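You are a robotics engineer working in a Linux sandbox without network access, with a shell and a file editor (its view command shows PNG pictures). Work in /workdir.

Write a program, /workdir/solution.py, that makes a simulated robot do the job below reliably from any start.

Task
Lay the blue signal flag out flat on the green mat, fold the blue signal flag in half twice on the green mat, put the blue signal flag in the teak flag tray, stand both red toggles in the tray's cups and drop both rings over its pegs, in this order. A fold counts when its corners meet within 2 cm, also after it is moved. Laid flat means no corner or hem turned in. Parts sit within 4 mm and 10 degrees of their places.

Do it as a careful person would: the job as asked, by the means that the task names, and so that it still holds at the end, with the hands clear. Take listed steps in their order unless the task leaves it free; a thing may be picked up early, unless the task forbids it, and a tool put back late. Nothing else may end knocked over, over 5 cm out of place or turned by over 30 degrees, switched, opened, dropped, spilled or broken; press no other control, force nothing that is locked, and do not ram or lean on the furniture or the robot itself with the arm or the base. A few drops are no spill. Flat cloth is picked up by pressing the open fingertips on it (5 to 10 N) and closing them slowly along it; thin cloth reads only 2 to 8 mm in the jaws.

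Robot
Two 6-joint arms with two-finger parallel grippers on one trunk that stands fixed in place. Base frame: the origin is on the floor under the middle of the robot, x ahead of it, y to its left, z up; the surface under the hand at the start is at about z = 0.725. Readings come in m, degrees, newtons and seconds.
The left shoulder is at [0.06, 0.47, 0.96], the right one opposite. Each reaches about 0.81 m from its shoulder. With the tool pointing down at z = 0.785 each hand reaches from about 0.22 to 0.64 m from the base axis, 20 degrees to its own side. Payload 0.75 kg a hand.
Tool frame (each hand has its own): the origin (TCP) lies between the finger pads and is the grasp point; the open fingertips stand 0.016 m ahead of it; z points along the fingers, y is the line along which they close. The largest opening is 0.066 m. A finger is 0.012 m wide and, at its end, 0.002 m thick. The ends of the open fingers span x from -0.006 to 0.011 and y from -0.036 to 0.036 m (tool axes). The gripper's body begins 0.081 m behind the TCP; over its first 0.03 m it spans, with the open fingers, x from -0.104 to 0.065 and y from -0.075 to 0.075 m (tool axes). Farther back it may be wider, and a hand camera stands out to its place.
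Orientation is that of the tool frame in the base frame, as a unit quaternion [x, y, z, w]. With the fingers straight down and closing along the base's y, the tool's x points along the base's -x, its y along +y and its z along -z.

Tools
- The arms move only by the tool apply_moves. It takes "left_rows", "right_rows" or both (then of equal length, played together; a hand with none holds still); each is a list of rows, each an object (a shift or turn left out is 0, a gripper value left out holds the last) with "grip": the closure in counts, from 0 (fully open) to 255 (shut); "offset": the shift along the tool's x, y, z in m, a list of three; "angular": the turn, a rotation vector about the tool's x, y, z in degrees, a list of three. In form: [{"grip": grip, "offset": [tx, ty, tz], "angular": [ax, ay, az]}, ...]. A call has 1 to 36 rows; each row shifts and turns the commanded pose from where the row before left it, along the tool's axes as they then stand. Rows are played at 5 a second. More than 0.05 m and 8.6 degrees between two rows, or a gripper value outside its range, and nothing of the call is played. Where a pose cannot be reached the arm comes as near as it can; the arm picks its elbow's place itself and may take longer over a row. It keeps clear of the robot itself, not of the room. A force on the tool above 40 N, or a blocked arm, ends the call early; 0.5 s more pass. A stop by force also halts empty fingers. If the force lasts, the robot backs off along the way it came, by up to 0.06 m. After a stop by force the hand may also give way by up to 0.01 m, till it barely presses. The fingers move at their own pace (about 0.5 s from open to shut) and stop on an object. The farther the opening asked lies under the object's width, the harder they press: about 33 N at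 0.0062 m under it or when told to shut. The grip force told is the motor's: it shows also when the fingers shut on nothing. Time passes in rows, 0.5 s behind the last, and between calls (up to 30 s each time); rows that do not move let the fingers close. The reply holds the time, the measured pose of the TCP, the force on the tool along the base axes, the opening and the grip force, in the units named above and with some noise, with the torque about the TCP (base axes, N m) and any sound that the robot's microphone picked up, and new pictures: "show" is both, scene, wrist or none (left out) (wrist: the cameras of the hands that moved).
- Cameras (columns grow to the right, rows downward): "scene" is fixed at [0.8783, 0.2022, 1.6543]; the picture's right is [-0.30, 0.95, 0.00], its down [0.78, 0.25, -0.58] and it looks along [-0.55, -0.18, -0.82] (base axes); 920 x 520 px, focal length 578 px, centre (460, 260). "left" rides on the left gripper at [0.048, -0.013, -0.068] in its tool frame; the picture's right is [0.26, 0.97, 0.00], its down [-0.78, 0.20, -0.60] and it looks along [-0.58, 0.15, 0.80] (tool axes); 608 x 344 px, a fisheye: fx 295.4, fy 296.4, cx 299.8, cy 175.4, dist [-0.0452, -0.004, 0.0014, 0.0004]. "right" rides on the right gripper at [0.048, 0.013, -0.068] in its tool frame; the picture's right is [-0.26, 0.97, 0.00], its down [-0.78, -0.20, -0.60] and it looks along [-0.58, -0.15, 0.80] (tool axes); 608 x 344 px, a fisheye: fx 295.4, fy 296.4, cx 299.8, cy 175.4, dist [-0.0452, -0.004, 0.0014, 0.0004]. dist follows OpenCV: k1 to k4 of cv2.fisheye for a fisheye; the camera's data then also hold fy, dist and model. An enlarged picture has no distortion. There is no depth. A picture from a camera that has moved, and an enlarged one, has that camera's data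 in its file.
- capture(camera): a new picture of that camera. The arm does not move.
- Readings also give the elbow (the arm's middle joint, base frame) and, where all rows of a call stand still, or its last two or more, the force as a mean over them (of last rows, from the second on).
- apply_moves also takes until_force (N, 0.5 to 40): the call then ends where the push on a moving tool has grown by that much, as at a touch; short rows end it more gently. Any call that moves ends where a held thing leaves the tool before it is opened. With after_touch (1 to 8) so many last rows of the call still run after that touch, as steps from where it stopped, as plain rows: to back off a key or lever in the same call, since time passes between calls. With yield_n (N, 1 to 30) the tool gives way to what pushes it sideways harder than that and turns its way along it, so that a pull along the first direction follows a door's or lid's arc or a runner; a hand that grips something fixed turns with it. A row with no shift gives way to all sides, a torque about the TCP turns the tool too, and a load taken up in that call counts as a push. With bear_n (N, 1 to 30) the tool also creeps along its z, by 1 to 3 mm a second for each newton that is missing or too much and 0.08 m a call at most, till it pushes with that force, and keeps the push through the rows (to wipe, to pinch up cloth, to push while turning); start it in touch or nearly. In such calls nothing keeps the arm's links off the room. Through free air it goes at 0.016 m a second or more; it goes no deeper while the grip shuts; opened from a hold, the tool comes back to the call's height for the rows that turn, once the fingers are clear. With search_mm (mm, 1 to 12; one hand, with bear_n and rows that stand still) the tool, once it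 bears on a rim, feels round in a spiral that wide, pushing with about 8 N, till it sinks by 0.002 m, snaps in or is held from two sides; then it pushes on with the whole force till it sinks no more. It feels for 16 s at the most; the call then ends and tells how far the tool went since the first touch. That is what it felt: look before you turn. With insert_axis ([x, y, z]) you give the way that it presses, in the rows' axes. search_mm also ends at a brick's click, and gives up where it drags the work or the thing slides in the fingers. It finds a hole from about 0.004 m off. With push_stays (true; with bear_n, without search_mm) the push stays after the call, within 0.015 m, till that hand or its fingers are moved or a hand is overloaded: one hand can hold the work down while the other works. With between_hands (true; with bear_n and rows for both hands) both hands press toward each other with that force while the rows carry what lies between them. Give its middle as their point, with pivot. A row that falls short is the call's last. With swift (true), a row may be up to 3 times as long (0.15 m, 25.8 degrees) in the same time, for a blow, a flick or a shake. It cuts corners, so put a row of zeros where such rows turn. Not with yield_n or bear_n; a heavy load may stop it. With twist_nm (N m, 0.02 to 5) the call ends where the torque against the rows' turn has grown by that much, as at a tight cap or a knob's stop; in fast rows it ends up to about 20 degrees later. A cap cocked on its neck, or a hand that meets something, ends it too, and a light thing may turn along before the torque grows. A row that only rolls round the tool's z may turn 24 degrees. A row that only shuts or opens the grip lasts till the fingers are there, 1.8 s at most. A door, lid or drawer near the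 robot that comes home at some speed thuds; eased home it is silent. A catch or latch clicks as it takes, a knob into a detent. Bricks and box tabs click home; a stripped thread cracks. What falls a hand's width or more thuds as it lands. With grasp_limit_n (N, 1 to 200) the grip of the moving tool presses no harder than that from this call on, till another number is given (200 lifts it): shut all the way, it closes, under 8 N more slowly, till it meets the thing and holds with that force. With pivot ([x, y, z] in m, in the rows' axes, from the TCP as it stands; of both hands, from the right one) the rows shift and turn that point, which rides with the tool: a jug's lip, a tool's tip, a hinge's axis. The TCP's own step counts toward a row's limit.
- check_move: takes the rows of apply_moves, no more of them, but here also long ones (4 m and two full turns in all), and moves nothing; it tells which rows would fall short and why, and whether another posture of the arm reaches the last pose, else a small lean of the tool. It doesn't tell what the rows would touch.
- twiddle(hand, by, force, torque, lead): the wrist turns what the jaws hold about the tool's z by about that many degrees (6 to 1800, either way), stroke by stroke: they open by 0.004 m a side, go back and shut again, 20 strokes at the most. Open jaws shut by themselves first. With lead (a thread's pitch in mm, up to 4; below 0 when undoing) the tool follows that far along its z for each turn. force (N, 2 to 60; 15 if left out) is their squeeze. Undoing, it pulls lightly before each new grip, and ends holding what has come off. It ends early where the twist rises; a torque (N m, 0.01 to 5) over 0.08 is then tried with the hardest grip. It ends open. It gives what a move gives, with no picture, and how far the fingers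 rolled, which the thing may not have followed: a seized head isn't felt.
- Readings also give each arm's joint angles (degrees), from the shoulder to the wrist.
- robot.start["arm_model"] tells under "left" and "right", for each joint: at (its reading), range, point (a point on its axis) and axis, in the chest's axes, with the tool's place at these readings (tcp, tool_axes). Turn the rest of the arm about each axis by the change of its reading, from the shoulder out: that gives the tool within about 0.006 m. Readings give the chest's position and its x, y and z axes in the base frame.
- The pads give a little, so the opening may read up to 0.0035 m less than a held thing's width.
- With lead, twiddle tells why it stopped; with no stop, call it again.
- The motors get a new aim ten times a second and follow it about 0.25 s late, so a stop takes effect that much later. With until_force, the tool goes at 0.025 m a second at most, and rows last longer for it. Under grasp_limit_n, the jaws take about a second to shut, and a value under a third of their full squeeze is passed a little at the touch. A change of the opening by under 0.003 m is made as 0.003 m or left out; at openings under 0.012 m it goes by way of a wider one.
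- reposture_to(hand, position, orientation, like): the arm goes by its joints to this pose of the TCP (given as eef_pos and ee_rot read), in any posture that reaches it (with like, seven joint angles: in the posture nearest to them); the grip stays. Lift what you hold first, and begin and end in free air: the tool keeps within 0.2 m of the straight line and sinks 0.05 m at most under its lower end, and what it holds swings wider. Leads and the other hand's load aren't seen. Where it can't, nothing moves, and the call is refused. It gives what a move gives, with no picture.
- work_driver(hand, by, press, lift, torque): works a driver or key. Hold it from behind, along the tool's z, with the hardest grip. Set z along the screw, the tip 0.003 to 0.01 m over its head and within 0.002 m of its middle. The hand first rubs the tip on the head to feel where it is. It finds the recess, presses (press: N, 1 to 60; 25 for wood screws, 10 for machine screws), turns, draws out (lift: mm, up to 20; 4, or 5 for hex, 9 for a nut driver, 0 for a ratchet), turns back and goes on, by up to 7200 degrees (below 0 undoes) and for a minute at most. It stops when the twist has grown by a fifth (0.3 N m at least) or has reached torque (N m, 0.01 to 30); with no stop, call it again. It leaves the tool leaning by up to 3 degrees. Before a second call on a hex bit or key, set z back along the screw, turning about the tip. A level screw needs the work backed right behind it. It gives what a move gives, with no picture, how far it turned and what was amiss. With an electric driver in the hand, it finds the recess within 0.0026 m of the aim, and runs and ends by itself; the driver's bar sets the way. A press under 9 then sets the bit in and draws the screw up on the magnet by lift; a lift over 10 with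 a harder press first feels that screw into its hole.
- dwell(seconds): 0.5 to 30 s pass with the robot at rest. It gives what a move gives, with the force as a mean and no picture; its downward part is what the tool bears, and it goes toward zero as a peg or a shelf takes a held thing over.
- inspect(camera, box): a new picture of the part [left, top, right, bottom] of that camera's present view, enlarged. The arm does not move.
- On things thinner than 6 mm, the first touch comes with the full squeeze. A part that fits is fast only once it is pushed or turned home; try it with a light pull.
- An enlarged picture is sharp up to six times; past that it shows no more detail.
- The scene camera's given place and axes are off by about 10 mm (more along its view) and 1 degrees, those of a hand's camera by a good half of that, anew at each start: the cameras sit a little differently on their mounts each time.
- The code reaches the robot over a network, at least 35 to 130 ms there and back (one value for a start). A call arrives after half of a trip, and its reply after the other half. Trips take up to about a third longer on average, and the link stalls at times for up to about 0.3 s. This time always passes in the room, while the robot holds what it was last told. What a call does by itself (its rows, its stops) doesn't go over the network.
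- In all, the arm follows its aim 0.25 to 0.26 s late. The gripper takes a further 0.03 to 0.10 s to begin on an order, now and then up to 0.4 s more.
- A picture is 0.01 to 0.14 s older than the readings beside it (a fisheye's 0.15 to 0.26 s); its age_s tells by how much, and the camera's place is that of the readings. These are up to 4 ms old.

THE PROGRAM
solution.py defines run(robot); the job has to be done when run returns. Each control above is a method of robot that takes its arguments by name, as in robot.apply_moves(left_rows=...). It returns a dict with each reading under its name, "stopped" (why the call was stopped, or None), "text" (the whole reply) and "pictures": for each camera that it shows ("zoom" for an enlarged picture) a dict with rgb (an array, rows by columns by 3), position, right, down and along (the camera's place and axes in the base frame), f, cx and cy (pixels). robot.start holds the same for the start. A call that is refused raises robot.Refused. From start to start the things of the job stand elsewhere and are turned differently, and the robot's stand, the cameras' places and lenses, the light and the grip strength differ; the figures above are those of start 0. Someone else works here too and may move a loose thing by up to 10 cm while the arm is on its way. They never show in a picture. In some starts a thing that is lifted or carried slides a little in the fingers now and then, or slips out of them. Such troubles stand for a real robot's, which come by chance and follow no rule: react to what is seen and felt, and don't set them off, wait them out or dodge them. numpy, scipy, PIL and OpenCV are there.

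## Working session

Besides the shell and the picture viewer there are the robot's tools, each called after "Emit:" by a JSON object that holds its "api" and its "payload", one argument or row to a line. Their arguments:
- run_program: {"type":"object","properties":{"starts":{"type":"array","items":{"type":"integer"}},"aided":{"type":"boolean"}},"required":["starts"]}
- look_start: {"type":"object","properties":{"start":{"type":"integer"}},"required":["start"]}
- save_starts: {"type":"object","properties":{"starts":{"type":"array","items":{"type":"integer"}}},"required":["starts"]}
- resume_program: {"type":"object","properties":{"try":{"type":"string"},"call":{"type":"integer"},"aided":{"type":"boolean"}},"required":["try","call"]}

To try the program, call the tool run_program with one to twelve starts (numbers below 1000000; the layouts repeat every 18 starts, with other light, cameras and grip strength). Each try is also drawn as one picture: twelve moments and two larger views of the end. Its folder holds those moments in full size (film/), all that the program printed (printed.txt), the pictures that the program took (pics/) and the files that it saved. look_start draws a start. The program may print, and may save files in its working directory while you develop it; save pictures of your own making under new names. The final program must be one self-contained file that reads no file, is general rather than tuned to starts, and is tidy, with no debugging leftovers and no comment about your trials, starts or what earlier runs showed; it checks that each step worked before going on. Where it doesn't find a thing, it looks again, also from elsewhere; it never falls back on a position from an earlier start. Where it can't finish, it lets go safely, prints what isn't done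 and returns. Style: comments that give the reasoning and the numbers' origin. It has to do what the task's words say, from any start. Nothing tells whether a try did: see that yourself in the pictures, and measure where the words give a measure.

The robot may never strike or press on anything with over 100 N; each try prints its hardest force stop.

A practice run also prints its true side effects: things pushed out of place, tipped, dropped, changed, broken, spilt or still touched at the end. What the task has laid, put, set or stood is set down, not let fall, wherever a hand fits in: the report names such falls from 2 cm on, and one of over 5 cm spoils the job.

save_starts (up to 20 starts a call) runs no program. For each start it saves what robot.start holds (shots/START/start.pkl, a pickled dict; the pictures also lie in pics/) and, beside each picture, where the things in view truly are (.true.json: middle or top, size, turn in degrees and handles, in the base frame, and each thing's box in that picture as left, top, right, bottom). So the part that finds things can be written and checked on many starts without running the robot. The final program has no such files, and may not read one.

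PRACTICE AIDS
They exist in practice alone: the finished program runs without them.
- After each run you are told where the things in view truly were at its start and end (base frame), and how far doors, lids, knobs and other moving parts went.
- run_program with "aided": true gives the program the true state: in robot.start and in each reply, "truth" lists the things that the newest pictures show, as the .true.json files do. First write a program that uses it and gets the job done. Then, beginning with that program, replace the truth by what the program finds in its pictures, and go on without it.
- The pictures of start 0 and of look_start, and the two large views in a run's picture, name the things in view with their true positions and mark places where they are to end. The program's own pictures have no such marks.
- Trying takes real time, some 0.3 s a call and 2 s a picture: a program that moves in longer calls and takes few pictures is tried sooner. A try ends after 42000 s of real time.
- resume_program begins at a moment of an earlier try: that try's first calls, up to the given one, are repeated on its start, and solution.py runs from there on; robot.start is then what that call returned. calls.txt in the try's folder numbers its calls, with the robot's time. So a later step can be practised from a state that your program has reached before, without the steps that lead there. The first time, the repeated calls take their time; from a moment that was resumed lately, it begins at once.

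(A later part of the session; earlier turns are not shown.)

```bash
cd /workdir; cat src/45_flag_sight.py src/60_flag.py src/50_tray.py src/25_clear.py
```

```text
# ---------------------------------------------------------------- seeing the flag

FLAG = np.array([0.300, 0.378])    # depth and width of the spread flag, measured
HOIST = 0.024                      # width of the white strip along its left hem
# The corners' order: near left, near right, far right, far left.
DIAGONALS = np.array([[-1, 1, 0], [-1, -1, 0], [1, -1, 0], [1, 1, 0]])


class Border:
    """Where the flag ends in a picture: points on the table, with outward normals.

    White is much like the grey table, so it counts as flag only on a given mat.
    """

    def __init__(self, view, middle, half, step, mat=None):
        plan = Plan(view, middle, half, TABLE + 0.001, step)
        rgb = smooth(plan.rgb)
        cloth, green = is_blue(rgb), is_green(rgb)
        if mat is not None and green.any():
            white = ~green & (rgb.min(2) > 0.95 * np.median(rgb[green, 1]))
            cloth = closed(cloth | white & mat.covers(plan.points, 0.003), 3)
        cloth = sum(blobs(opened(cloth, 1), 3e-4 / step ** 2), np.zeros(cloth.shape))
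        p, n = edges(smooth(255 * cloth, 1.5), 20)
        inside, outside = (sample(rgb, p + n * d / step) for d in (0.005, -0.005))
        # Where the black robot lies outside, it only hides the flag.
        free = is_green(outside) | (outside[:, 0] > 0.6 * inside[:, 2])
        self.points = plan.world(p[free]) * [1, 1, 0] + TABLE * UP
        self.normals = np.c_[-n[free], np.zeros(free.sum())]
        self.step = step

    def extreme(self, way):
        return self.points[np.argmax(self.points @ way)] if len(self.points) else None

    def hem(self, start, along, out, length, within):
        """The hem that runs about so from start, as (point, direction), or None."""
        s, d = (self.points - start) @ along, (self.points - start) @ out
        keep = (self.normals @ out > 0.85) & (s > 0.005) & (s < length) & (np.abs(d) < within)
        s, d = s[keep], d[keep]
        if len(s) < 5:
            return None
        # Of all slopes up to 11 degrees, take the line that has most points within 1.5 mm.
        offsets = np.sort(d - np.linspace(-0.2, 0.2, 21)[:, None] * s)
        votes = np.array([np.searchsorted(o, o + 0.003) - np.arange(len(o)) for o in offsets])
        i, j = np.unravel_index(np.argmax(votes), votes.shape)
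        on = np.abs(d - (i - 10) * 0.02 * s - offsets[i, j] - 0.0015) < 0.002
        if on.sum() * self.step < max(0.012, 0.2 * length):
            return None
        s, d = s[on], d[on]
        # A short piece tells little about the slope, which then stays as expected.
        slope = np.mean((s - s.mean()) * d) / (s.var() + 0.008 ** 2)
        return start + (d.mean() - slope * s.mean()) * out, unit(along + slope * out)


class Corner:
    """A corner of the flag, with the directions in which its side hem and cross hem leave it."""

    def __init__(self, point, along, inward):
        self.point, self.along, self.inward = at(point, TABLE), unit(along), unit(inward)

    def spot(self, along, inward, height=0.0):
        return self.point + along * self.along + inward * self.inward + height * UP

    def seen(self, view, within=0.025, lengths=(0.1, 0.1)):
        """This corner as the picture shows it, where the lines of its hems cross; or None.

        A curled tip misleads, so the lines are better than the tip itself.
        """
        strip = HOIST if self.inward[1] < 0 else 0.0
        border = Border(view, self.spot(0.04, 0.04 + strip), 0.1, 0.0007)
        start = self.spot(0, strip)
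        side = border.hem(start, self.along, -self.inward, lengths[0], within)
        cross = border.hem(start, self.inward, -self.along, lengths[1], within)
        if side is None or cross is None:
            return None
        steps = np.linalg.solve(np.c_[side[1], -cross[1]][:2], (cross[0] - side[0])[:2])
        return Corner(side[0] + steps[0] * side[1] - strip * cross[1], side[1], cross[1])

    def upper(self, view):
        """Where an upper layer's corner lies inside this one, as (along, inward), or None.

        The cut edge of a side hem shows as a hairline: pale on blue, and blue on white.
        """
        white = self.inward[1] < 0
        s, d = np.meshgrid(np.arange(-0.004, 0.06, 0.0002),
                           np.arange(-0.004, HOIST - 0.006 if white else 0.022, 0.0002))
        points = self.spot(s[..., None], d[..., None], 0.003)
        rgb = smooth(sample(view.rgb, view.pixels(points)), 0.8)
        r, g, b = channels(rgb)
        tint = (b - r) / b if white else r / b
        ground = cv2.morphologyEx(tint, cv2.MORPH_OPEN, disc(4))
        if white:
            cloth = (ground < 0.15) & ~is_green(rgb) & (g > 0.5 * np.percentile(g, 90))
        else:
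            cloth = (ground < 0.5) & (b > 0.5 * np.percentile(b, 90))
        hair = (tint - ground > 0.045) & ~grown(~closed(cloth, 3), 4)
        lines = [part & hair for part in blobs(grown(hair, 3))]
        lines = [line for line in lines if np.hypot(np.ptp(s[line]), np.ptp(d[line])) > 0.007]
        if not lines:
            return None
        line = np.any(lines, axis=0)
        end = line & (s < s[line].min() + 0.001)
        return np.array([s[end].min(), d[end].mean()])


def corners_from(points):
    """The four corners of a quadrilateral, given as points in the usual order."""
    return [Corner(points[i], points[3 - i] - points[i], points[i ^ 1] - points[i]) for i in range(4)]


def rough_flag(rig, mat):
    """The flag's corners from the scene camera, as its farthest points along the diagonals."""
    border = Border(rig.look(rig.scene), (0.48, 0.0), np.array([0.29, 0.48]), 0.002, mat)
    if len(border.points) < 100:
        return None
    return corners_from([border.extreme(way) for way in DIAGONALS])
# ---------------------------------------------------------------- spreading the flag

AHEAD, LEFT = np.array([1.0, 0.0, 0.0]), np.array([0.0, 1.0, 0.0])
TUNE = dict()


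def choose_place(rig, mat):
    """Where to spread the flag, as (near hem, middle line): on the mat and clear of the board."""
    things = wooden_things(rig.look(rig.scene))
    board = [part[:, 1].min() for part in things if part[:, 1].min() > mat.place[1]]
    clutter = min(board, default=mat.place[1] + MAT[1] / 2) - 0.012
    room = (MAT - FLAG) / 2 - 0.008
    # Both hands reach best near the robot's middle line.
    middle = min(np.clip(0.0, mat.place[1] - room[1], mat.place[1] + room[1]), clutter - FLAG[1] / 2)
    near = mat.place[0] - FLAG[0] / 2
    return np.array([np.clip(0.27, near - room[0], near + room[0]), max(middle, mat.place[1] - room[1])])


def view_sides(rig, corners):
    """Each hand's picture of its side of the flag."""
    hems = {rig.left: (corners[0], corners[3]), rig.right: (corners[1], corners[2])}

    def poses(apart):
        return {arm: lookout(arm, (a.spot(0.02, 0.05) + b.spot(0, 0.05)) / 2 + apart * arm.side * LEFT,
                             0.28, -arm.side * 100) for arm, (a, b) in hems.items()}
    # Over a flag that is bunched up, the two hands would meet.
    apart = first_good(np.arange(0, 0.16, 0.01), lambda apart: hand_gap(*poses(apart).values()) > 0.03)
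    return rig.peer(poses(apart), jaws={arm: JAW for arm in hems})


def shortfalls(corners):
    """How much shorter than the flag's own its left, near, right and far hems measure."""
    points = np.array([corner.point for corner in corners])
    return np.tile(FLAG, 2) - np.linalg.norm(points - np.roll(points, 1, 0), axis=1)


def survey(rig, mat, corners):
    """Look at the flag from both sides: its outermost points, or its corners if it lies flat."""
    views = view_sides(rig, corners)
    dbg('keep', rig, 'sides', *views.values())
    middle = np.mean([c.point for c in corners], axis=0)
    borders = {arm: Border(view, middle + LEFT * arm.side * 0.13, np.array([0.24, 0.16]), 0.001, mat)
               for arm, view in views.items()}
    sides = [rig.left, rig.right, rig.right, rig.left]
    tips = [borders[arm].extreme(way) for arm, way in zip(sides, DIAGONALS)]
    if any(tip is None for tip in tips):
        return None, False
    outer = corners_from(tips)
    # Off the mat the white strip is not told from the table, hence the wide search.
    exact = [corner.seen(views[arm], 0.04, (0.14, 0.08)) for corner, arm in zip(outer, sides)]
    dbg('corners', rig, 'outer', outer)
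    dbg('corners', rig, 'exact', exact)
    # A corner that is turned in would leave a gap; one that only curls up moves 12 mm at most.
    whole = all(corner is None or np.linalg.norm(tip - corner.point) < 0.016 or not mat.covers(corner.point, 0.006)
                for tip, corner in zip(tips, exact))
    best = corners_from([tip if corner is None else corner.point for tip, corner in zip(tips, exact)])
    if whole and np.all(np.abs(shortfalls(best)) < [0.012, 0.02, 0.012, 0.02]):
        return best, True
    return outer, False


def spread(rig, corners, place, station):
    """Press on both side hems and draw them to where they belong.

    The station counts from the near corners, or back from the far ones if it is negative.
    """
    force, goals, ends = 6.0, {}, {}
    pair = corners[:2] if station > 0 else corners[:1:-1]
    # On the left the finger has to stay on the white strip, clear of the pleats.
    for arm, corner, inset in zip(rig.arms, pair, (0.012, 0.02)):
        corner.inward = -arm.side * np.sign(station) * np.cross(UP, corner.along)
        goals[arm] = tips_at(corner.spot(abs(station), inset), attitude(bearing(corner.inward), 15))
    rig.travel(lifted(goals, 0.05), 0.05)
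    press(rig, goals, force, {arm: JAW for arm in goals}, 0.008)
    for arm, corner in zip(rig.arms, pair):
        inset = (tips_of(arm.pose) - corner.point) @ corner.inward
        # The hands run on by about 6 mm. Taut cloth would rise in a ridge between them.
        y = place[1] + arm.side * (FLAG[1] / 2 - 0.0095 - inset)
        ends[arm] = tips_at([place[0] + 0.004 + station % FLAG[0], y, TABLE], attitude(-arm.side * 90, 15))
    drag(rig, ends, force)
    let_up(rig, rig.arms)
    return corners_from([at(place + [FLAG[0] / 2, 0] + way[:2] * FLAG / 2, TABLE) for way in DIAGONALS])


def lay_flat(rig, mat, place):
    """Bring the flag to lie flat at the place, and return its corners."""
    corners = None
    for attempt in range(7):
        flat = False
        if corners:
            corners, flat = survey(rig, mat, corners)
        if not corners:
            rig.travel({arm: resting_place(arm) for arm in rig.arms})
            corners = rough_flag(rig, mat)
            if corners:
                corners, flat = survey(rig, mat, corners)
        dbg('state', rig, f'flat={flat}', [])
        if not corners:
            continue
        middle = np.mean([corner.point for corner in corners], axis=0)[:2]
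        if flat and np.abs(middle - place - [FLAG[0] / 2, 0]).max() < 0.02:
            return corners
        left, near, right, far = shortfalls(corners)
        if min(near, far) > 0.04 or flat:
            station = 0.135
        elif max(left, right) > 0.012:
            # A ruck across the flag comes out when the hem that lies farther off its place is drawn there.
            station = -0.05 if middle[0] < place[0] + FLAG[0] / 2 else 0.05
        else:
            station = 0.07 if near > far else -0.07
        dbg('log', 'station', station, mm(shortfalls(corners)))
        corners = spread(rig, corners, place, station)
    raise Trouble("the flag does not lie flat")
# ---------------------------------------------------------------- moving the tray

def resting_place(arm):
    """Out of the other hand's way and out of the scene camera's view of the mat."""
    return tips_at([0.29, arm.side * 0.36, TABLE + 0.16], attitude(0, 0))


def retire(rig, arms):
    away = {arm: resting_place(arm) for arm in arms
            if np.linalg.norm((arm.pose - resting_place(arm))[:3, 3]) > 0.02}
    if away:
        rig.travel(away)


def lookout(arm, target, distance, yaw, lean=0.0):
    """The pose from which the hand camera sees the target just clear of the fingertips."""
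    sight = unit([-0.30, arm.side * 0.12, 0.95])
    for tilt in range(0, 40, 3):
        R = tilted(attitude(yaw, lean), -heading(arm.outward(target)), tilt)
        T = frame(R, target - R @ (sight * distance + [0.048, -arm.side * 0.013, -0.068]))
        if arm.stretch(T) < REACH - 0.02:
            break
    return T


class TrayKeeper:
    """Knows where the tray is, slides it aside for the work and brings it back afterwards."""

    def __init__(self, rig):
        self.rig, self.tray = rig, None
        self.moved = np.zeros(3)       # by the robot; what others do to it is theirs to answer for

    def find(self, closely=True):
        """Look for the tray afresh, and refine what the scene camera shows by the right hand's."""
        rig, arm = self.rig, self.rig.right
        scene = rig.look(rig.scene)
        tray = rough_tray(scene) or self.tray
        if tray is None or closely:
            places = [(0.4, -0.33), (0.4, -0.45)] if tray is None else [tray.world([-0.03, 0, 0])] * 2
            for place, yaw in zip(places, (0, 60)):
                view = rig.peer({arm: lookout(arm, at(place, TABLE), 0.3, yaw, -5)}, jaws={arm: JAW})[arm]
                dbg('keep', rig, 'tray', view)
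                guess = tray or rough_tray(view)
                found = guess and (guess.seen([scene, view]) or guess.seen([view]))
                if found:
                    break
            else:
                raise Trouble("the tray is not to be found")
            tray = found
        self.tray = tray
        dbg('tray', rig, tray)
        return tray

    def slide(self, change):
        """Take the tray by its right wall and change its place (x, y, turn) by so much."""
        rig, arm = self.rig, self.rig.right
        for _ in range(3):
            before = self.tray
            grasps = [tips_at(tray.world([0.02, -0.122, 0.016]), attitude(tray.yaw))
                      for tray in (before, Tray(before.place + change))]
            rig.travel({arm: shifted(grasps[0], UP * 0.03)}, jaws={arm: 0.03})
            rig.move({arm: grasps[0]}, 0.06)
            rig.hold([arm], 3, jaws={arm: 0})
            dbg('arm', rig, 'wall', arm)
            # The wall is 6 mm thick.
            if arm.width > 0.002:
                rig.move({arm: grasps[1]}, 0.07)
            dbg('arm', rig, 'slid', arm)
            rig.hold([arm], 2, jaws={arm: 0.024})
            self.tray = Tray(before.place + change)
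            done = self.find().place - before.place
            self.moved, change = self.moved + done, change - done
            if np.linalg.norm(change[:2]) < 0.018 and abs(change[2]) < np.radians(12):
                return
        raise Trouble("the tray does not slide as it should")

    def make_room(self, near, right):
        """Clear the flag's place, given by its near and right hems, and the way to the pegs."""
        corners = self.tray.world(Tray.BODY)
        rim = np.linspace(corners[:, None], corners[None], 12).reshape(-1, 3)
        # Beside the near corners the tilted right hand needs 75 mm, elsewhere 30 mm do.
        gaps = np.where(rim[:, 0] < near + 0.13, 0.075, 0.03)
        aside = min(0.0, np.min(right - gaps - rim[:, 1]))
        # Over a peg the hand camera has to stay 25 mm clear of the robot's platform.
        sockets = self.tray.world(np.vstack([Tray.CUPS, Tray.PEGS]))
        ahead = max(0.0, PLATFORM[0] + 0.088 - sockets[:, 0].min())
        if np.hypot(ahead, aside) > 0.008:
            self.slide(np.array([ahead, aside - 0.005 * (aside < 0), 0.0]))

    def put_back(self):
        if np.linalg.norm(self.moved[:2]) > 0.025 or abs(self.moved[2]) > np.radians(15):
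            self.find()
            self.slide(-self.moved)
# ---------------------------------------------------------------- reach and clearance

REACH = 0.588                          # the longest stretch of an arm that still leaves it nimble
PLATFORM = np.array([0.18, 0.835])     # front and top of the robot's own platform, as pictured
# The hand as boxes (low corner, high corner) in tool axes, measured in pictures:
# rail, body and wrist, stalk, the box on it, and the camera.
HAND_BOXES = np.array([
    [[-0.028, -0.076, -0.100], [0.028, 0.076, -0.074]],
    [[-0.030, -0.028, -0.225], [0.030, 0.028, -0.074]],
    [[-0.070, -0.020, -0.140], [-0.030, 0.020, -0.100]],
    [[-0.110, -0.026, -0.138], [-0.064, 0.026, -0.094]],
    [[0.028, -0.026, -0.094], [0.063, 0.026, -0.066]]])


def finger_points(opening):
    """Points along the edges of both fingers, which widen and thicken from tip to root."""
    return np.array([[0.0025 + sx * (0.006 + 0.022 * s), sy * (opening / 2 + t * (0.002 + 0.025 * s)),
                      TIP - 0.075 * s]
                     for s in np.linspace(0, 1, 9) for sx in (-1, 1) for sy in (-1, 1) for t in (0, 1)])


BODY_POINTS = np.array([low + share * (high - low) for low, high in HAND_BOXES
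                        for share in itertools.product(np.linspace(0, 1, 4), repeat=3)])


def platform_gap(T):
    p = apply(T, BODY_POINTS)
    return np.maximum(p[:, 0] - PLATFORM[0], p[:, 2] - PLATFORM[1]).min()


def hand_gap(A, B):
    """The least distance between the bodies of two hands."""
    def one_way(T):
        p = apply(T, BODY_POINTS)[:, None]
        out = np.maximum(HAND_BOXES[:, 0] - p, p - HAND_BOXES[:, 1])
        return np.linalg.norm(np.maximum(out, 0), axis=-1).min()
    return min(one_way(inverse(A) @ B), one_way(inverse(B) @ A))
```

```bash
cd /workdir; cat dev/devtools.py dev/f1.py dev/y10.py; cat dev/build.py
```

```text
import pickle, os, time, traceback
np.set_printoptions(suppress=True,linewidth=200,precision=4)
_f=open("log.txt","w")
def log(*a):
    _f.write(" ".join(str(i) for i in a)+"\n"); _f.flush()
def thing(r,name): return [t for t in r.get('truth',[]) if t['name']==name]
def logflag(rig,tag=''):
    f=thing(rig.reply,'blue signal flag')
    if f: f=f[0]; log('   flag',tag,f['own_corners'],'open',f['lies_open'],'top',f['top_z'])
    return f
def logarm(rig,tag,goals=None):
    for a in goals or rig.arms:
        log(f"{tag:9s}{a.name[0]} t{rig.reply['t']:.1f} tip",tips_of(a.pose).round(4),'err',((tips_of(a.pose)-tips_of(goals[a]))*1000).round(1) if goals else '','F',a.force,'w',a.width,rig.reply[a.name+'_grasp_force'],rig.reply['stopped'] or '')
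def save_cal(rig,mat,name='cal.pkl'):
    pickle.dump(dict(bal=[c.balance for c in [rig.scene]+rig.arms],fingers=[a.fingers for a in rig.arms],mat=mat.place,scene=rig.scene.mount,arms={a.name:(a.offsets,a.mount,a.command,a.grip) for a in rig.arms}),open(name,'wb'))
def load_cal(rig,name,cmd=False):
    d=pickle.load(open(name,'rb')); rig.scene.mount=d['scene']
    for c,b in zip([rig.scene]+rig.arms,d['bal']): c.balance=b
    for a,f in zip(rig.arms,d['fingers']): a.fingers=f
    for a in rig.arms:
        a.offsets,a.mount=d['arms'][a.name][:2]
        if cmd: a.command,a.grip=d['arms'][a.name][2:]
    return Mat(*d['mat'])

_n=[0]
def snap(rig,tag,c=(0.42,0.02),half=0.26,z=TABLE):
    P=rig.scene_view.pixels(np.array([[c[0]+a*half*0.8,c[1]+b*half,z] for a in(-1,1) for b in(-1,1)]))
    v=rig.look(rig.scene,np.r_[np.maximum(P.min(0),0),np.minimum(P.max(0),[919,519])])
    keep(v,tag); return v
def keep(v,tag):
    _n[0]+=1; cv2.imwrite(f's{_n[0]:02d}_{tag}.jpg',np.clip(v.rgb[...,::-1],0,255).astype(np.uint8))
START=int(os.getcwd().split('start')[-1].split('_')[0])
VIEWS=[]; DEV=dict(off=np.zeros(2))
def pack(v): return dict(rgb=np.clip(v.rgb,0,255).astype(np.uint8),focal=v.focal,centre=v.centre,dist=v.dist,pose=v.pose,who=v.owner.name,tool=getattr(v.owner,'pose',None),width=getattr(v.owner,'width',None))
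def mm(x): return (np.asarray(x)*1000).round().astype(int).tolist()
def truth(rig,name='blue signal flag'):
    if rig.reply.get('truth'): DEV['truth']=rig.reply['truth']
    return [t for t in DEV.get('truth',[]) if t['name']==name]
def true_corners(rig):
    f=truth(rig); return np.array(f[0]['own_corners'])+np.r_[DEV['off'],0] if f else None
def dbg(kind,*a):
    if kind=='log': return log('  ',*a)
    if kind=='reach':
        e=np.linalg.norm(tips_of(a[0].chain(a[2])[0])-tips_of(a[1]))
        if e>0.002: log('   UNREACHED',a[0].name,mm(e),mm(tips_of(a[1])),np.degrees(a[2]).round())
        return
    rig=a[0]; t=f"t{rig.reply['t']:.0f}"
    if kind=='state':
        C=true_corners(rig); s=''
        if C is not None:
            f=truth(rig)[0]; D=np.linalg.norm(C[:,None]-C,axis=2)*1000
            s=f"C {mm(C-UP*TABLE)} d03 {D[0,3]:.0f} d12 {D[1,2]:.0f} MAX {D.max():.0f} open {f['lies_open']} top {f['top_z']}".replace(', ',',')
        log(f"S {a[1]:8s}",t,*[f"{x.name[0]}{mm(tips_of(x.pose)-UP*TABLE)}w{x.width*1000:.1f}".replace(', ',',') for x in a[2]],s,(rig.reply['stopped'] or '')[:50])
    elif kind=='stroke': log('     stroke',*[f"{x.name[0]} {np.degrees(np.arcsin(x.pose[2,1])-a[2][x]):.2f} z{(tips_of(x.pose)[2]-TABLE)*1000:.1f} F{x.force[2]:.0f} w{x.width*1000:.1f} |" for x in a[1]],(rig.reply['stopped'] or '')[:50])
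    elif kind=='keep':
        truth(rig)
        for v in a[2:]: keep(v,a[1]+v.owner.name[0]); VIEWS.append((a[1],pack(v),DEV.get('truth'),DEV['off']))
    elif kind=='zoom': dbg('keep',rig,a[1],rig.look(a[2],(120,0,480,220)))
    elif kind=='wrist': dbg('keep',rig,a[1],rig.look(a[2]))
    elif kind=='corners':
        C=true_corners(rig)
        log('   V',a[1],*[None if c is None else mm((c.point-(0 if C is None else C[i]))[:2]) for i,c in enumerate(a[2])])
    elif kind=='upper':
        C=true_corners(rig); arm,c,g=a[1:]; i=0 if c.inward[1]<0 else 1
        log('   V upper',arm.name[0],None if g is None else mm(g),'' if C is None else f"true {mm([(C[3-i]-c.point)@c.along,(C[3-i]-c.point)@c.inward])} corner err {mm((c.point-C[i])[:2])}")
    elif kind=='tray':
        T=truth(rig,'teak flag tray'); log('   V tray',t,mm(a[1].place[:2]),round(a[1].yaw,1),'' if not T else f"err {mm(a[1].place[:2]-T[0]['centre'][:2]-DEV['off'])} {a[1].yaw-T[0]['yaw']-90:.1f}")
    elif kind=='arm': x=a[2]; log(f"   A {a[1]:8s}",t,x.name[0],((tips_of(x.pose)-UP*TABLE)*1000).round(1),f"w{x.width*1000:.1f}",'F',x.force,(rig.reply['stopped'] or '')[:60],*a[3:])
    elif kind=='goal': x=a[2]; log(f"   G {a[1]:8s}",t,x.name[0],'off',((tips_of(x.pose)-tips_of(a[3]))*1000).round(1),'rot',round(np.degrees(np.linalg.norm(rotvec(x.pose[:3,:3].T@a[3][:3,:3]))),1),'F',x.force,(rig.reply['stopped'] or '')[:60])
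    elif kind=='part':
        dbg('keep',rig,a[1],a[3]); p=a[2]; T=truth(rig,'flag toggle')+truth(rig,'halyard ring'); s=''
        if p and T:
            q=min(T,key=lambda q:np.linalg.norm(q['centre']-p.centre)); s=f"err {((p.centre-q['centre']-np.r_[DEV['off'],0])*1000).round(1)} {q['name'][-6:]} tilt {q['tilt']}"
        log('   P',a[1],t,*([p.NAME,mm(p.centre-TABLE*UP),f'tilt {p.tilt:.0f}'] if p else ['NONE']),s)
    elif kind in globals(): globals()[kind](*a)
def begin(robot):
    """fresh start or resumed try"""
    path=f'/workdir/dev/cal/{START}.pkl'
    if robot.start['t']>1:
        s0=pickle.load(open('/workdir/shots/0/start.pkl','rb'))
        for k in ('arm_model','chest axes','chest position'): robot.start.setdefault(k,s0[k])
    rig=Rig(robot)
    if os.path.exists(path) and (robot.start['t']>1 or DEV.get('cached',True)):
        mat=load_cal(rig,path)
        for x in rig.arms: x.grip=255*(1-x.width/JAW)
    else:
        mat=calibrate(rig); save_cal(rig,mat)
    import json
    T=json.load(open(f'/workdir/shots/{START%18}/pics/000_scene.true.json'))['things']
    DEV['off']=mat.place[:2]-[t for t in T if t['name']=='green mat'][0]['top'][:2]
    return rig,mat
def guarded(f):
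    def run(robot):
        try: f(robot)
        except Trouble as e: log('TROUBLE',e); print('TROUBLE',e)
        except Exception: log(traceback.format_exc()); print('CRASH')
        finally: pickle.dump(VIEWS,open('views.pkl','wb'))
    return run
def fresh(rig):
    if not rig.reply.get('truth'):
        r=rig.robot.capture(camera='scene')
        if r.get('truth'): DEV['truth']=r['truth']
    return true_corners(rig)
def aim(rig,goals): log('   aim',*[f"{a.name[0]}{((tips_of(a.pose)-tips_of(T))*1000).round(1)}" for a,T in goals.items()])
def pinched(rig):
    C=fresh(rig)
    if C is not None: log('PINCH',*[f"{a.name[0]} w{a.width*1000:.1f} d {mm([tips_of(a.pose)[0]-C[i,0], C[3-i,0]-tips_of(a.pose)[0]])}" for i,a in enumerate(rig.arms)])
def aim2(rig,arm,T):
    C=true_corners(rig); log('   aim2',arm.name[0],((tips_of(arm.pose)-tips_of(T))*1000).round(1),round(wrapped(bearing(arm.pose[:3,1])-bearing(T[:3,1])),1),*([] if C is None else ['vs truth y',mm(tips_of(arm.pose)[1]-C[:,1].mean()),'yaw',round(wrapped(bearing(arm.pose[:3,1])-bearing(C[0]+C[3]-C[1]-C[2])),1)]))
def pairs(rig, tag):
    C=fresh(rig)
    if C is None: return
    f = truth(rig)[0]
    log(f"P {tag:7s} t{rig.reply['t']:.0f} L short/in/z", mm([C[0,0]-C[3,0], C[0,1]-C[3,1]]), mm(C[[0,3],2]-TABLE), 'R', mm([C[1,0]-C[2,0], C[2,1]-C[1,1]]), mm(C[[1,2],2]-TABLE), 'at', mm(C[0,:2]), mm(C[1,:2]), f['lies_open'], f['top_z'])
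def shape(rig, tag):
    C=fresh(rig)
    if C is None: return
    f = truth(rig)[0]; D = np.linalg.norm(C[:, None] - C, axis=2) * 1000; H=np.linalg.norm((C[:, None] - C)[...,:2], axis=2) * 1000; m = C.mean(0) * [1, 1, 0] + TABLE * UP
    log(f"Q {tag:7s} t{rig.reply['t']:.0f} MAX {D.max():.0f} H {H.max():.0f} at {mm(m[:2])} {mm(C - m)} top {f['top_z']}".replace(', ', ','), *[f"w{a.width*1000:.1f}" for a in rig.arms], (rig.reply['stopped'] or '')[:60])
ORDER=[216,217,218,219,220,221,222,223,224,228,230,232]
S1={'old':[(87,123,22),(170,65,18),(203,42,14),(221,25,10),(228,14,6)],'fast':[(115,112,22),(196,52,16),(222,25,9),(228,14,6)]}
S2={'fast':[(0,185,30),(115,130,20),(205,58,4),(240,22,-8)],'faster':[(0,185,30),(130,122,20),(225,48,2),(250,20,-10)]}
@guarded
def run(robot):
    rig,mat=begin(robot); keeper=TrayKeeper(rig); k=ORDER.index(START)
    a=['old','fast'][k%2]; b=['faster','faster','fast'][k%3]; log('mode',a,b)
    TUNE.update(bias=(0.003,0.007),swing1=S1[a],swing2=S2[b],ybias=-0.0035,delta=-1.5)
    middle=fold_flag(rig,mat,keeper)
    stow_flag(rig,keeper,middle); log('STOWED',rig.reply['t'])
def shape(rig, tag):
    C = true_corners(rig); f = truth(rig)[0]; D = np.linalg.norm(C[:, None] - C, axis=2) * 1000; m = C.mean(0) * [1, 1, 0] + TABLE * UP
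    log(f"Q {tag:7s} t{rig.reply['t']:.0f} MAX {D.max():.0f} at {mm(m[:2])} {mm(C - m)} open {f['lies_open']} top {f['top_z']}".replace(', ', ','), *[f"w{a.width*1000:.1f}" for a in rig.arms], (rig.reply['stopped'] or '')[:60])

def least(values, good):
    for v in values:
        if good(v): break
    return v

def aimed(rig, arm, T, force, opening, clear):
    aim = T
    for attempt in range(3):
        press(rig, {arm: aim}, force, {arm: opening}, 0.0012, clear)
        miss = (tips_of(arm.pose) - tips_of(T)) * [1, 1, 0]; log('   miss', arm.name[0], (miss[:2] * 1000).round(1))
        if attempt == 2 or (abs(miss[1]) < 0.0025 and abs(miss[0]) < 0.005): return
        aim = shifted(aim, -0.6 * miss); rig.run({arm: [arm.joints] * 2}, push={arm: -UP}); rig.move({arm: shifted(arm.pose, UP * 0.015)}, 0.04)

def fold2(rig, mat, arm):
    other = rig.left if arm is rig.right else rig.right; s = arm.side; o = TUNE['o2']
    C = true_corners(rig); y = C[:, 1].mean(); hem = at([C[:, 0].mean(), y], TABLE); yaw = bearing(C[0] + C[3] - C[1] - C[2]) - 90
    v = rig.peer({arm: lookout(arm, hem - AHEAD * 0.06, 0.3, 0, -10), other: resting_place(other)}, jaws={a: JAW for a in rig.arms})[arm]; dbg('keep', rig, 'roll', v)
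    spot = hem - heading(yaw) * TUNE['back'] + LEFT * TUNE['ybias']
    L = least(range(0, 30, 2), lambda l: arm.stretch(tips_at(spot + UP * 0.05, attitude(yaw, l))) < REACH - 0.005)
    N = tips_at(spot, attitude(yaw, L))
    if TUNE['pre'] is not None:
        M = tips_at(hem - heading(yaw) * 0.108, attitude(yaw, 10)); o1 = 0.05
        rig.travel({arm: shifted(M, UP * 0.05)}, 0.05, jaws={arm: o1})
        aimed(rig, arm, M, 9.0, o1, 0.022); pinch(rig, {arm: M}, 9.0, o1)
        rig.run({arm: [arm.joints]}, push={arm: -UP}); M = arm.pose
        if TUNE['pre']: rig.move({arm: [shifted(M, UP * TUNE['pre']), shifted(M, UP * 0.012)]}, 0.06)
        else: rig.move({arm: shifted(M, UP * 0.008)}, 0.06)
        rig.hold([arm], 2, jaws={arm: 0.03}); rig.move({arm: shifted(M, UP * 0.06)}, 0.1, jaws={arm: o}, show='wrist'); shape(rig, 'pre')
        N = shifted(N, AHEAD * (true_corners(rig)[:, 0].mean() - hem[0]))
    rig.travel({arm: shifted(N, UP * 0.06)}, 0.05, jaws={arm: o}); dbg('wrist', rig, 'over', arm)
    aimed(rig, arm, N, TUNE['f2'], o, 0.022)
    pinch(rig, {arm: N}, TUNE['f2'], o); rig.hold([arm], 1, show='both'); dbg('wrist', rig, 'shut', arm); shape(rig, 'near')
    if arm.width < 0.0005: raise Trouble('no near pinch')
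    l = (FLAG[1] - o) / 2; D = l + TUNE['run2']; x0, y0 = tips_of(arm.pose)[:2]; turned = -s * TUNE['turn']
    yend = mat.place[1] - 0.085 if s > 0 else -0.13; ystart = yend + D + 0.025; x1 = min(mat.place[0] - 0.03, 0.40)
    def pose(x, y, h, yaw, tilt, lean=0):
        make = lambda t: tips_at([x, y, TABLE + h], tilted(attitude(yaw, lean), -LEFT, tilt - s * t))
        return make(least(range(0, 50, 2), lambda t: arm.stretch(make(t)) < REACH - 0.01))
    rig.run({arm: [arm.joints]}, push={arm: -UP})
    rig.move({arm: [pose(x0, y0, 0.02, yaw, 0, L), pose(x0, y0, 0.09, yaw, 0, L)]}, 0.08, rest=1, show='both'); shape(rig, 'half'); snap2(rig, 'half', [x0, y0])
    rig.move({arm: [pose(x0, y0, 0.15, yaw, 0, L / 2), pose(x0, y0, l + 0.045, yaw, 0)]}, 0.08, rest=3, show='both'); shape(rig, 'hang')
    if turned: rig.move({arm: [pose(x1, y0 + s * 0.06, l + 0.045, turned * u, 0) for u in (0.33, 0.67, 1)]}, 0.1)
    rig.move({arm: pose(x1, ystart, l + 0.035, turned, 30)}, 0.12, rest=4, show='both'); shape(rig, 'ready')
    P = [pose(x1, ystart - D * u, h, turned, t) for u, h, t in ((0.38, l - 0.005, 22), (0.745, 0.51 * l, 8), (0.89, 0.33 * l, 0), (0.97, 0.028, -6), (1, 0.016, -10))]
    rig.run({arm: arm.line(P, [1] * len(P))}, swift=True, free=False)
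    end = pose(x1, yend, 0.008, turned, -22)
    rig.move({arm: end}, 0.06, show='both'); shape(rig, 'laid')
    rig.hold([arm], 2, jaws={arm: 0.016})
    rig.move({arm: shifted(end, -end[:3, 2] * 0.05)}, 0.08)
    c = at([x1, yend + 0.08], TABLE); arm = rig.right
    v = rig.peer({arm: lookout(arm, c, 0.28, 0, -10), rig.left: resting_place(rig.left)}, jaws={arm: JAW})[arm]; shape(rig, 'FOLD2'); log('   grip', mm(tips_of(end)[:2]), 'lean', L)
    dbg('keep', rig, 'FOLD2z', rig.close_up(arm, v, [c + [x, y, 0] for x in (-0.12, 0.12) for y in (-0.13, 0.13)]))
    return at([x1, yend - 0.018], TABLE)

def square(rig, apex, pin, over, tag):
    C = true_corners(rig); K = at(C.mean(0), TABLE); left, right = rig.arms; o = TUNE['ov']
    a, b = -LEFT, AHEAD; bis = unit(a + b); R = attitude(bearing(bis), 8)
    def vee(point): return tips_at(point + bis * (o / 2 - 0.0035), R)
    outer = K + a * ((C - K) @ a).min() + b * ((C - K) @ b).min(); inner = K + a * ((C - K) @ a).max() + b * ((C - K) @ b).max()
    S, E = vee(outer - bis * 0.015), vee(K + bis * ((inner - K) @ bis + over))
    goals = {left: shifted(S, UP * 0.03)}; p = at([apex[0] + 0.05, apex[1] + 0.03], TABLE)
    pinned = lambda l: tips_at(p, tilted(attitude(-50, -21), -heading(right.outward(p)), l)); P = pinned(least(range(6, 44, 2), lambda l: right.stretch(shifted(pinned(l), UP * 0.06)) < REACH - 0.01))
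    goals[right] = shifted(P, UP * 0.05) if pin else resting_place(right)
    log('   gap', mm(hand_gap(E, goals[right])), 'plat', mm(platform_gap(S)))
    rig.travel(goals, 0.06, jaws={left: o, right: 0.003 if pin else JAW})
    if pin: press(rig, {right: P}, 5.0, {right: 0.003}, 0.004, 0.025)
    press(rig, {left: S}, 3.0, {left: o}, 0.003, 0.006); stroke(rig, {left: S}, 3.0, {left: [[o]]})
    drag(rig, {left: E}, 3.0, 0.025); rig.hold([left], 1, show='both'); shape(rig, tag + 'in'); dbg('wrist', rig, tag, left)
    log('   vee', mm((tips_of(left.pose) - bis * (o / 2 - 0.0035) - true_corners(rig).mean(0))[:2]))
    rig.move({left: [shifted(left.pose, -bis * 0.012 + UP * 0.002), shifted(left.pose, -bis * 0.02 + UP * 0.05)]}, 0.06)
    if pin: let_up(rig, [right])
    rig.hold([left], 1, show='both'); shape(rig, tag)

def stow(rig, keeper, apex):
    arm = rig.right; o = 0.056; tray = keeper.tray; spot = apex + LEFT * (o / 2 - 0.012)
    lean = least(range(0, 40, 2), lambda l: arm.stretch(tips_at(spot + UP * 0.05 + LEFT * o / 2, attitude(0, l))) < REACH - 0.005)
    T = dipped(tips_at(spot, attitude(0, lean)), -LEFT, 0.0007, o)
    rig.travel({arm: shifted(T, UP * 0.06)}, 0.06, jaws={arm: o})
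    press(rig, {arm: T}, 6.0, {arm: o}, 0.002, 0.03); stroke(rig, {arm: T}, 6.0, {arm: [[o]]}); dbg('wrist', rig, '3down', arm)
    E = tips_at(tips_of(arm.pose) + LEFT * (o - 0.005) / 2, T[:3, :3])
    rig.move({arm: E}, 0.016, push={arm: -6.0 * UP}, jaws={arm: 0}, rest=2, show='wrist'); shape(rig, 'scooped'); dbg('wrist', rig, '3shut', arm)
    rig.run({arm: [arm.joints]}, push={arm: -UP}); h = TUNE['carry']
    def hand(left, height, tilt):
        return tips_at(tray.world(Tray.INSIDE * [1, 0, 0] + [0, left, height]), tilted(attitude(tray.yaw, 0), -tray.pose[:3, 1], tilt))
    rig.move({arm: [shifted(E, UP * 0.03 - LEFT * 0.01), hand(0.16, h, 20), hand(0.06, max(0.055, h * 0.7), 20), hand(-0.07, 0.035, 5), hand(-0.07, 0.016, 0)]}, 0.1, show='wrist'); shape(rig, 'in')
    rig.hold([arm], 2, jaws={arm: 0.024})
    v = rig.peer({arm: lookout(arm, tray.world([-0.03, 0, 0]), 0.28, tray.yaw, -5)}, jaws={arm: JAW})[arm]; dbg('keep', rig, 'TRAY', v); shape(rig, 'TRAY')

def snap2(rig, tag, c):
    if 'sv' not in DEV: DEV['sv'] = rig.look(rig.scene)
    dbg('keep', rig, tag, rig.close_up(rig.scene, DEV['sv'], [[c[0] + x, c[1] + y, TABLE + z] for x in (-0.1, 0.1) for y in (-0.18, 0.18) for z in (0, 0.2)]))

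@guarded
def run(robot):
    rig,mat=begin(robot); k=ORDER.index(START)
    TUNE.update(open1=0.044,f1=9.0,run=0.1,bias=0.0035,o2=0.065,back=[0.075,0.058][k//3%2],pre=[None,0,0.05][k%3],f2=10.0,run2=0.08,turn=180,ybias=0,carry=0.07,ov=[0.05,0.064][k//6])
    log('mode',*[f'{a}={b}' for a,b in TUNE.items()][4:])
    keeper=TrayKeeper(rig)
    if rig.reply['t']<1:
        rig.travel({arm: resting_place(arm) for arm in rig.arms})
        place=choose_place(rig,mat)
        keeper.find(); keeper.make_room(0.32,place[1]-FLAG[1]/2-0.012)
        corners=lay_flat(rig,mat,place)
        ends=fold1(rig,corners,place,0.33)
    pairs(rig,'FOLD1')
    if np.ptp(true_corners(rig)[:,0])>0.04: raise Trouble('fold 1')
    apex=fold2(rig,mat,rig.right if mat.place[1]<0.02 else rig.left)
    if np.ptp(true_corners(rig),axis=0).max()<0.075:
        square(rig,apex,False,0.012,'SQ1'); apex=at(true_corners(rig).mean(0)+[0.06,-0.172,0],TABLE)
        square(rig,apex,True,0.012,'SQ2'); c=apex+LEFT*0.08; arm=rig.right
        v = rig.peer({arm: lookout(arm, c, 0.28, 0, -10), rig.left: resting_place(rig.left)}, jaws={arm: JAW})[arm]
        dbg('keep', rig, 'SQz', rig.close_up(arm, v, [c + [x, y, 0] for x in (-0.12, 0.12) for y in (-0.13, 0.13)]))
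ORDER=[216,217,218,219,220,221,222,223,224,228,230,232]
"""build.py [experiment.py ...]: solution.py = src/*.py (+ dev helpers + experiment); without arguments dbg() lines are dropped"""
import sys,glob,re
s='\n\n'.join(open(f).read() for f in sorted(glob.glob('/workdir/src/*.py')))
clean=re.sub(r'(?m)^ *dbg\(.*\n','',s)
open('/workdir/dev/sol.py','w').write(clean)
if len(sys.argv)>1: s+='\n\n'+open('/workdir/dev/devtools.py').read()+'\n\n'+'\n\n'.join(open(f).read() for f in sys.argv[1:])
else: s=clean
open('/workdir/solution.py','w').write(s)
compile(s,'solution.py','exec')
```

```bash
cd /workdir; ls runs | tail -15; ls runs/*044* | head -30; for d in runs/*037*/*/ ; do echo $d; grep -hE "^mode|^P FOLD1|^Q (half|hang|ready|laid|FOLD2|SQ1 |SQ2 )" $d/log.txt | cut -c1-200; done 2>/dev/null | head -120
```

```text
043_start217
043_start221
043_start230
044_start216
044_start217
044_start218
044_start219
044_start220
044_start221
044_start222
044_start223
044_start224
044_start228
044_start230
044_start232
runs/044_start216:
calls.txt
film
film.png
log.txt
pics
printed.txt
s01_trayr.jpg
s02_trayr.jpg
s03_sidesl.jpg
s04_sidesr.jpg
s05_sidesl.jpg
s06_sidesr.jpg
s07_layersl.jpg
s08_layerszl.jpg
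s09_layersr.jpg
s10_layerszr.jpg
s11_trayr.jpg
s12_bundler.jpg
s13_trayr.jpg
s14_bundler.jpg
solution.py
views.pkl

runs/044_start217:
calls.txt
film
film.png
log.txt
pics
runs/037_start216/film/
runs/037_start216/pics/
runs/037_start217/film/
runs/037_start217/pics/
runs/037_start218/film/
runs/037_start218/pics/
runs/037_start219/film/
runs/037_start219/pics/
runs/037_start220/film/
runs/037_start220/pics/
runs/037_start221/film/
runs/037_start221/pics/
runs/037_start222/film/
runs/037_start222/pics/
runs/037_start223/film/
runs/037_start223/pics/
runs/037_start224/film/
runs/037_start224/pics/
runs/037_start228/film/
runs/037_start228/pics/
runs/037_start230/film/
runs/037_start230/pics/
runs/037_start232/film/
runs/037_start232/pics/
```

```bash
cd /workdir; for d in runs/037_*/ ; do echo $d; grep -hE "^mode|^P FOLD1|^Q (hang|ready|FOLD2|SQ1 |SQ2 )" $d/log.txt | cut -c1-150; done 2>/dev/null | head -120
```

```text
runs/037_start216/
mode o2=0.065 back=0.075 pre=None f2=10.0 run2=0.08 turn=180 ybias=0 carry=0.07 ov=0.05
P FOLD1   t63 L short/in/z [6, 3] [3, 11] R [-6, 3] [0, 0] at [454, 185] [443, -194] 0.48 0.739
Q hang    t88 MAX 77 at [454,4] [[-5,7,44],[-7,-6,51],[23,-32,80],[-10,32,54]] open 0.09 top 0.947 w66.1 w3.2 
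Q ready   t97 MAX 85 at [323,142] [[6,-8,30],[6,9,42],[-27,33,71],[14,-34,39]] open 0.08 top 0.943 w66.1 w2.8 
Q FOLD2   t108 MAX 53 at [313,17] [[3,12,0],[-1,6,1],[-27,-14,0],[25,-5,0]] open 0.24 top 0.767 w66.1 w64.0 
Q SQ1     t126 MAX 50 at [353,-11] [[7,8,0],[-4,12,0],[-26,-17,1],[21,-1,0]] open 0.24 top 0.767 w50.0 w64.0 
Q SQ2     t156 MAX 44 at [382,-27] [[5,8,3],[-1,17,1],[-20,-22,5],[15,-3,4]] open 0.21 top 0.771 w50.0 w2.1 
runs/037_start217/
mode o2=0.065 back=0.075 pre=0 f2=10.0 run2=0.08 turn=180 ybias=0 carry=0.07 ov=0.05
P FOLD1   t68 L short/in/z [1, 7] [3, 14] R [7, -2] [0, 0] at [444, 177] [443, -202] 0.45 0.742
Q hang    t120 MAX 50 at [391,-14] [[2,5,33],[-5,-8,42],[0,-24,49],[4,26,45]] open 0.08 top 0.946 w66.1 w2.2 
Q ready   t130 MAX 49 at [366,130] [[0,-3,30],[8,11,43],[-14,18,53],[5,-26,41]] open 0.09 top 0.945 w66.1 w2.5 
Q FOLD2   t141 MAX 30 at [361,29] [[-6,12,0],[11,5,2],[-1,2,2],[-4,-19,0]] open 0.21 top 0.752 w66.1 w64.4 
Q SQ1     t159 MAX 28 at [391,-6] [[-5,10,0],[11,5,3],[-1,3,3],[-6,-18,0]] open 0.21 top 0.752 w49.8 w64.4 
Q SQ2     t184 MAX 28 at [425,-45] [[-3,11,0],[11,2,2],[0,2,3],[-9,-16,0]] open 0.21 top 0.751 w49.8 w2.8 
runs/037_start218/
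mode o2=0.065 back=0.075 pre=0.05 f2=10.0 run2=0.08 turn=180 ybias=0 carry=0.07 ov=0.05
P FOLD1   t61 L short/in/z [5, 4] [3, 12] R [-4, 1] [0, 0] at [446, 212] [444, -167] 0.46 0.745
Q hang    t102 MAX 85 at [382,36] [[-19,11,40],[14,-9,53],[24,-38,53],[-20,35,56]] open 0.1 top 0.957 w2.5 w66.0 
Q ready   t110 MAX 81 at [347,235] [[20,-6,23],[-15,4,37],[-28,33,41],[21,-31,36]] open 0.1 top 0.937 w2.2 w66.0 
Q FOLD2   t122 MAX 31 at [358,136] [[16,3,0],[-8,2,0],[-15,5,0],[8,-10,0]] open 0.22 top 0.752 w16.0 w66.0 
Q SQ1     t140 MAX 31 at [391,111] [[17,3,0],[-9,3,0],[-14,4,0],[6,-9,0]] open 0.22 top 0.749 w50.0 w66.0 
Q SQ2     t165 MAX 32 at [434,79] [[17,-3,0],[-7,5,0],[-13,8,0],[4,-10,0]] open 0.23 top 0.75 w50.0 w2.5 
runs/037_start219/
mode o2=0.065 back=0.058 pre=None f2=10.0 run2=0.08 turn=180 ybias=0 carry=0.07 ov=0.05
P FOLD1   t60 L short/in/z [-1, 4] [3, 12] R [-5, 2] [0, 0] at [451, 173] [441, -205] 0.47 0.743
Q hang    t84 MAX 84 at [450,2] [[-8,13,43],[2,-1,59],[13,-47,65],[-7,34,61]] open 0.1 top 0.949 w65.7 w2.5 
Q ready   t93 MAX 56 at [307,145] [[8,-5,38],[-2,-1,54],[-18,25,69],[12,-19,49]] open 0.09 top 0.941 w65.7 w2.5 
Q FOLD2   t106 MAX 55 at [312,2] [[14,19,0],[-7,10,0],[-17,6,0],[11,-36,0]] open 0.23 top 0.766 w65.7 w66.0 
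Q SQ1     t123 MAX 46 at [338,-25] [[20,11,0],[-9,12,0],[-19,8,0],[6,-31,0]] open 0.22 top 0.764 w50.5 w66.0 
Q SQ2     t145 MAX 42 at [374,-33] [[10,2,0],[10,10,1],[1,9,10],[-20,-20,0]] open 0.2 top 0.761 w50.5 w2.8 
runs/037_start220/
mode o2=0.065 back=0.058 pre=0 f2=10.0 run2=0.08 turn=180 ybias=0 carry=0.07 ov=0.05
P FOLD1   t61 L short/in/z [7, 4] [3, 11] R [-5, 5] [0, 0] at [454, 173] [439, -206] 0.48 0.743
Q hang    t120 MAX 54 at [412,-17] [[-2,6,55],[-4,4,47],[18,-27,60],[-12,18,62]] open 0.07 top 0.948 w66.0 w2.7 
Q ready   t130 MAX 58 at [340,131] [[5,-7,44],[7,3,41],[-26,23,62],[15,-18,55]] open 0.08 top 0.937 w66.0 w2.5 
Q FOLD2   t142 MAX 23 at [334,18] [[5,1,0],[5,8,0],[-16,-2,0],[7,-8,0]] open 0.22 top 0.767 w66.0 w66.0 
Q SQ1     t161 MAX 28 at [347,7] [[3,4,0],[6,10,0],[-14,-10,0],[4,-5,0]] open 0.22 top 0.765 w49.0 w66.0 
Q SQ2     t187 MAX 29 at [356,2] [[3,3,0],[9,9,1],[-12,-11,0],[1,-1,0]] open 0.2 top 0.763 w49.0 w2.2 
runs/037_start221/
mode o2=0.065 back=0.058 pre=0.05 f2=10.0 run2=0.08 turn=180 ybias=0 carry=0.07 ov=0.05
P FOLD1   t56 L short/in/z [-96, -1] [0, 12] R [-240, 14] [19, 0] at [327, 220] [295, -147] 0.65 0.758
runs/037_start222/
mode o2=0.065 back=0.075 pre=None f2=10.0 run2=0.08 turn=180 ybias=0 carry=0.07 ov=0.064
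P FOLD1   t72 L short/in/z [1, 18] [4, 11] R [-8, 2] [0, 0] at [441, 171] [440, -208] 0.45 0.748
Q hang    t103 MAX 55 at [425,-10] [[6,13,43],[-3,-6,35],[10,-25,37],[-11,17,66]] open 0.11 top 0.956 w65.7 w2.3 
Q ready   t112 MAX 40 at [332,150] [[-2,2,31],[9,-3,24],[-10,18,31],[4,-16,46]] open 0.09 top 0.945 w65.7 w2.3 
Q FOLD2   t128 MAX 30 at [334,29] [[0,-2,0],[4,11,0],[-11,8,0],[8,-16,0]] open 0.22 top 0.757 w65.7 w64.6 
Q SQ1     t146 MAX 28 at [356,2] [[0,1,0],[5,13,0],[-12,-4,15],[8,-11,0]] open 0.22 top 0.755 w62.7 w64.6 
Q SQ2     t170 MAX 41 at [367,-2] [[-3,2,0],[12,14,0],[-13,-8,25],[4,-8,0]] open 0.21 top 0.751 w62.7 w3.0 
runs/037_start223/
mode o2=0.065 back=0.075 pre=0 f2=10.0 run2=0.08 turn=180 ybias=0 carry=0.07 ov=0.064
P FOLD1   t61 L short/in/z [4, 10] [3, 16] R [10, -1] [0, 1] at [440, 209] [450, -168] 0.45 0.745
Q hang    t100 MAX 112 at [402,28] [[-16,22,45],[19,-8,66],[21,-57,78],[-25,42,55]] open 0.1 top 0.956 w2.8 w66.0 
Q ready   t108 MAX 97 at [348,217] [[17,-10,27],[-18,4,45],[-34,36,58],[34,-29,35]] open 0.11 top 0.933 w2.6 w66.0 
Q FOLD2   t120 MAX 31 at [304,106] [[-4,9,0],[-6,7,1],[-3,1,2],[13,-17,0]] open 0.19 top 0.768 w16.4 w66.0 
Q SQ1     t138 MAX 31 at [314,94] [[-5,10,0],[-7,6,1],[-2,0,2],[13,-16,0]] open 0.2 top 0.768 w63.6 w66.0 
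Q SQ2     t161 MAX 30 at [321,79] [[-6,7,0],[-7,4,1],[-1,4,3],[15,-14,0]] open 0.18 top 0.765 w63.6 w2.8 
runs/037_start224/
mode o2=0.065 back=0.075 pre=0.05 f2=10.0 run2=0.08 turn=180 ybias=0 carry=0.07 ov=0.064
P FOLD1   t70 L short/in/z [4, 10] [3, 11] R [-1, 2] [0, 1] at [448, 174] [441, -205] 0.46 0.741
Q hang    t114 MAX 59 at [406,-20] [[-10,7,51],[10,0,59],[16,-28,64],[-17,21,60]] open 0.08 top 0.953 w66.0 w2.2 
Q ready   t124 MAX 63 at [348,124] [[4,-7,50],[6,1,48],[-21,30,58],[10,-25,58]] open 0.11 top 0.945 w66.0 w2.2 
Q FOLD2   t135 MAX 48 at [309,0] [[-3,5,0],[-3,13,0],[-6,14,3],[11,-31,0]] open 0.2 top 0.758 w66.0 w64.3 
Q SQ1     t157 MAX 41 at [333,-33] [[-4,8,0],[-3,11,0],[-6,8,13],[12,-26,0]] open 0.2 top 0.755 w62.0 w64.3 
Q SQ2     t183 MAX 33 at [349,-40] [[1,7,0],[0,9,0],[-7,6,9],[5,-23,0]] open 0.19 top 0.754 w62.0 w3.2 
runs/037_start228/
mode o2=0.065 back=0.058 pre=None f2=10.0 run2=0.08 turn=180 ybias=0 carry=0.07 ov=0.064
P FOLD1   t70 L short/in/z [7, 6] [4, 11] R [0, 1] [0, 1] at [451, 261] [448, -118] 0.47 0.743
Q hang    t96 MAX 58 at [453,77] [[-6,0,44],[4,-1,43],[11,-27,54],[-9,27,55]] open 0.08 top 0.947 w2.4 w66.0 
Q ready   t104 MAX 64 at [323,286] [[4,0,33],[-3,0,33],[-11,30,45],[10,-30,45]] open 0.08 top 0.93 w2.0 w66.0 
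Q FOLD2   t120 MAX 17 at [332,176] [[9,2,0],[-4,5,0],[-8,1,0],[4,-8,0]] open 0.21 top 0.762 w16.4 w66.0 
Q SQ1     t138 MAX 17 at [332,176] [[9,2,0],[-4,5,0],[-8,1,0],[4,-8,0]] open 0.21 top 0.762 w64.4 w66.0 
Q SQ2     t162 MAX 17 at [342,173] [[8,2,0],[-1,4,1],[-8,1,5],[2,-8,0]] open 0.22 top 0.757 w64.4 w3.2 
runs/037_start230/
mode o2=0.065 back=0.058 pre=0 f2=10.0 run2=0.08 turn=180 ybias=0 carry=0.07 ov=0.064
P FOLD1   t61 L short/in/z [-6, 6] [3, 13] R [-20, -17] [0, 0] at [437, 131] [418, -231] 0.43 0.74
Q hang    t114 MAX 42 at [404,-40] [[-7,1,59],[-7,-4,77],[15,-18,60],[-3,19,70]] open 0.07 top 0.958 w66.0 w2.0 
Q ready   t123 MAX 50 at [347,129] [[6,-2,49],[10,5,69],[-22,20,58],[5,-22,58]] open 0.08 top 0.945 w66.0 w2.0 
Q FOLD2   t135 MAX 28 at [345,12] [[8,3,0],[7,-8,1],[-13,11,0],[-1,-5,0]] open 0.22 top 0.761 w66.0 w65.8 
Q SQ1     t153 MAX 23 at [361,-11] [[6,6,0],[8,-10,1],[-12,2,0],[-2,0,0]] open 0.21 top 0.749 w66.0 w65.8 
Q SQ2     t176 MAX 22 at [378,-28] [[5,7,0],[8,-9,3],[-10,3,0],[-3,0,0]] open 0.21 top 0.749 w66.0 w2.1 
runs/037_start232/
mode o2=0.065 back=0.058 pre=0.05 f2=10.0 run2=0.08 turn=180 ybias=0 carry=0.07 ov=0.064
P FOLD1   t57 L short/in/z [-6, 7] [3, 13] R [-1, -2] [0, 0] at [448, 263] [439, -115] 0.47 0.741
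Q hang    t100 MAX 65 at [416,90] [[-2,1,61],[-5,-3,64],[11,-31,65],[-5,32,72]] open 0.09 top 0.971 w2.2 w65.9 
Q ready   t108 MAX 54 at [331,289] [[0,1,47],[4,4,51],[-9,24,58],[4,-28,52]] open 0.09 top 0.951 w2.2 w65.9 
Q FOLD2   t120 MAX 18 at [311,149] [[0,-3,0],[4,6,0],[-1,6,0],[-4,-10,0]] open 0.21 top 0.758 w16.3 w65.9 
Q SQ1     t137 MAX 18 at [311,149] [[0,-3,0],[4,6,0],[-1,6,0],[-4,-10,0]] open 0.21 top 0.758 w64.3 w65.9 
Q SQ2     t165 MAX 28 at [312,137] [[2,2,0],[6,8,0],[-3,-6,23],[-5,-4,0]] open 0.21 top 0.759 w64.3 w2.1 
```

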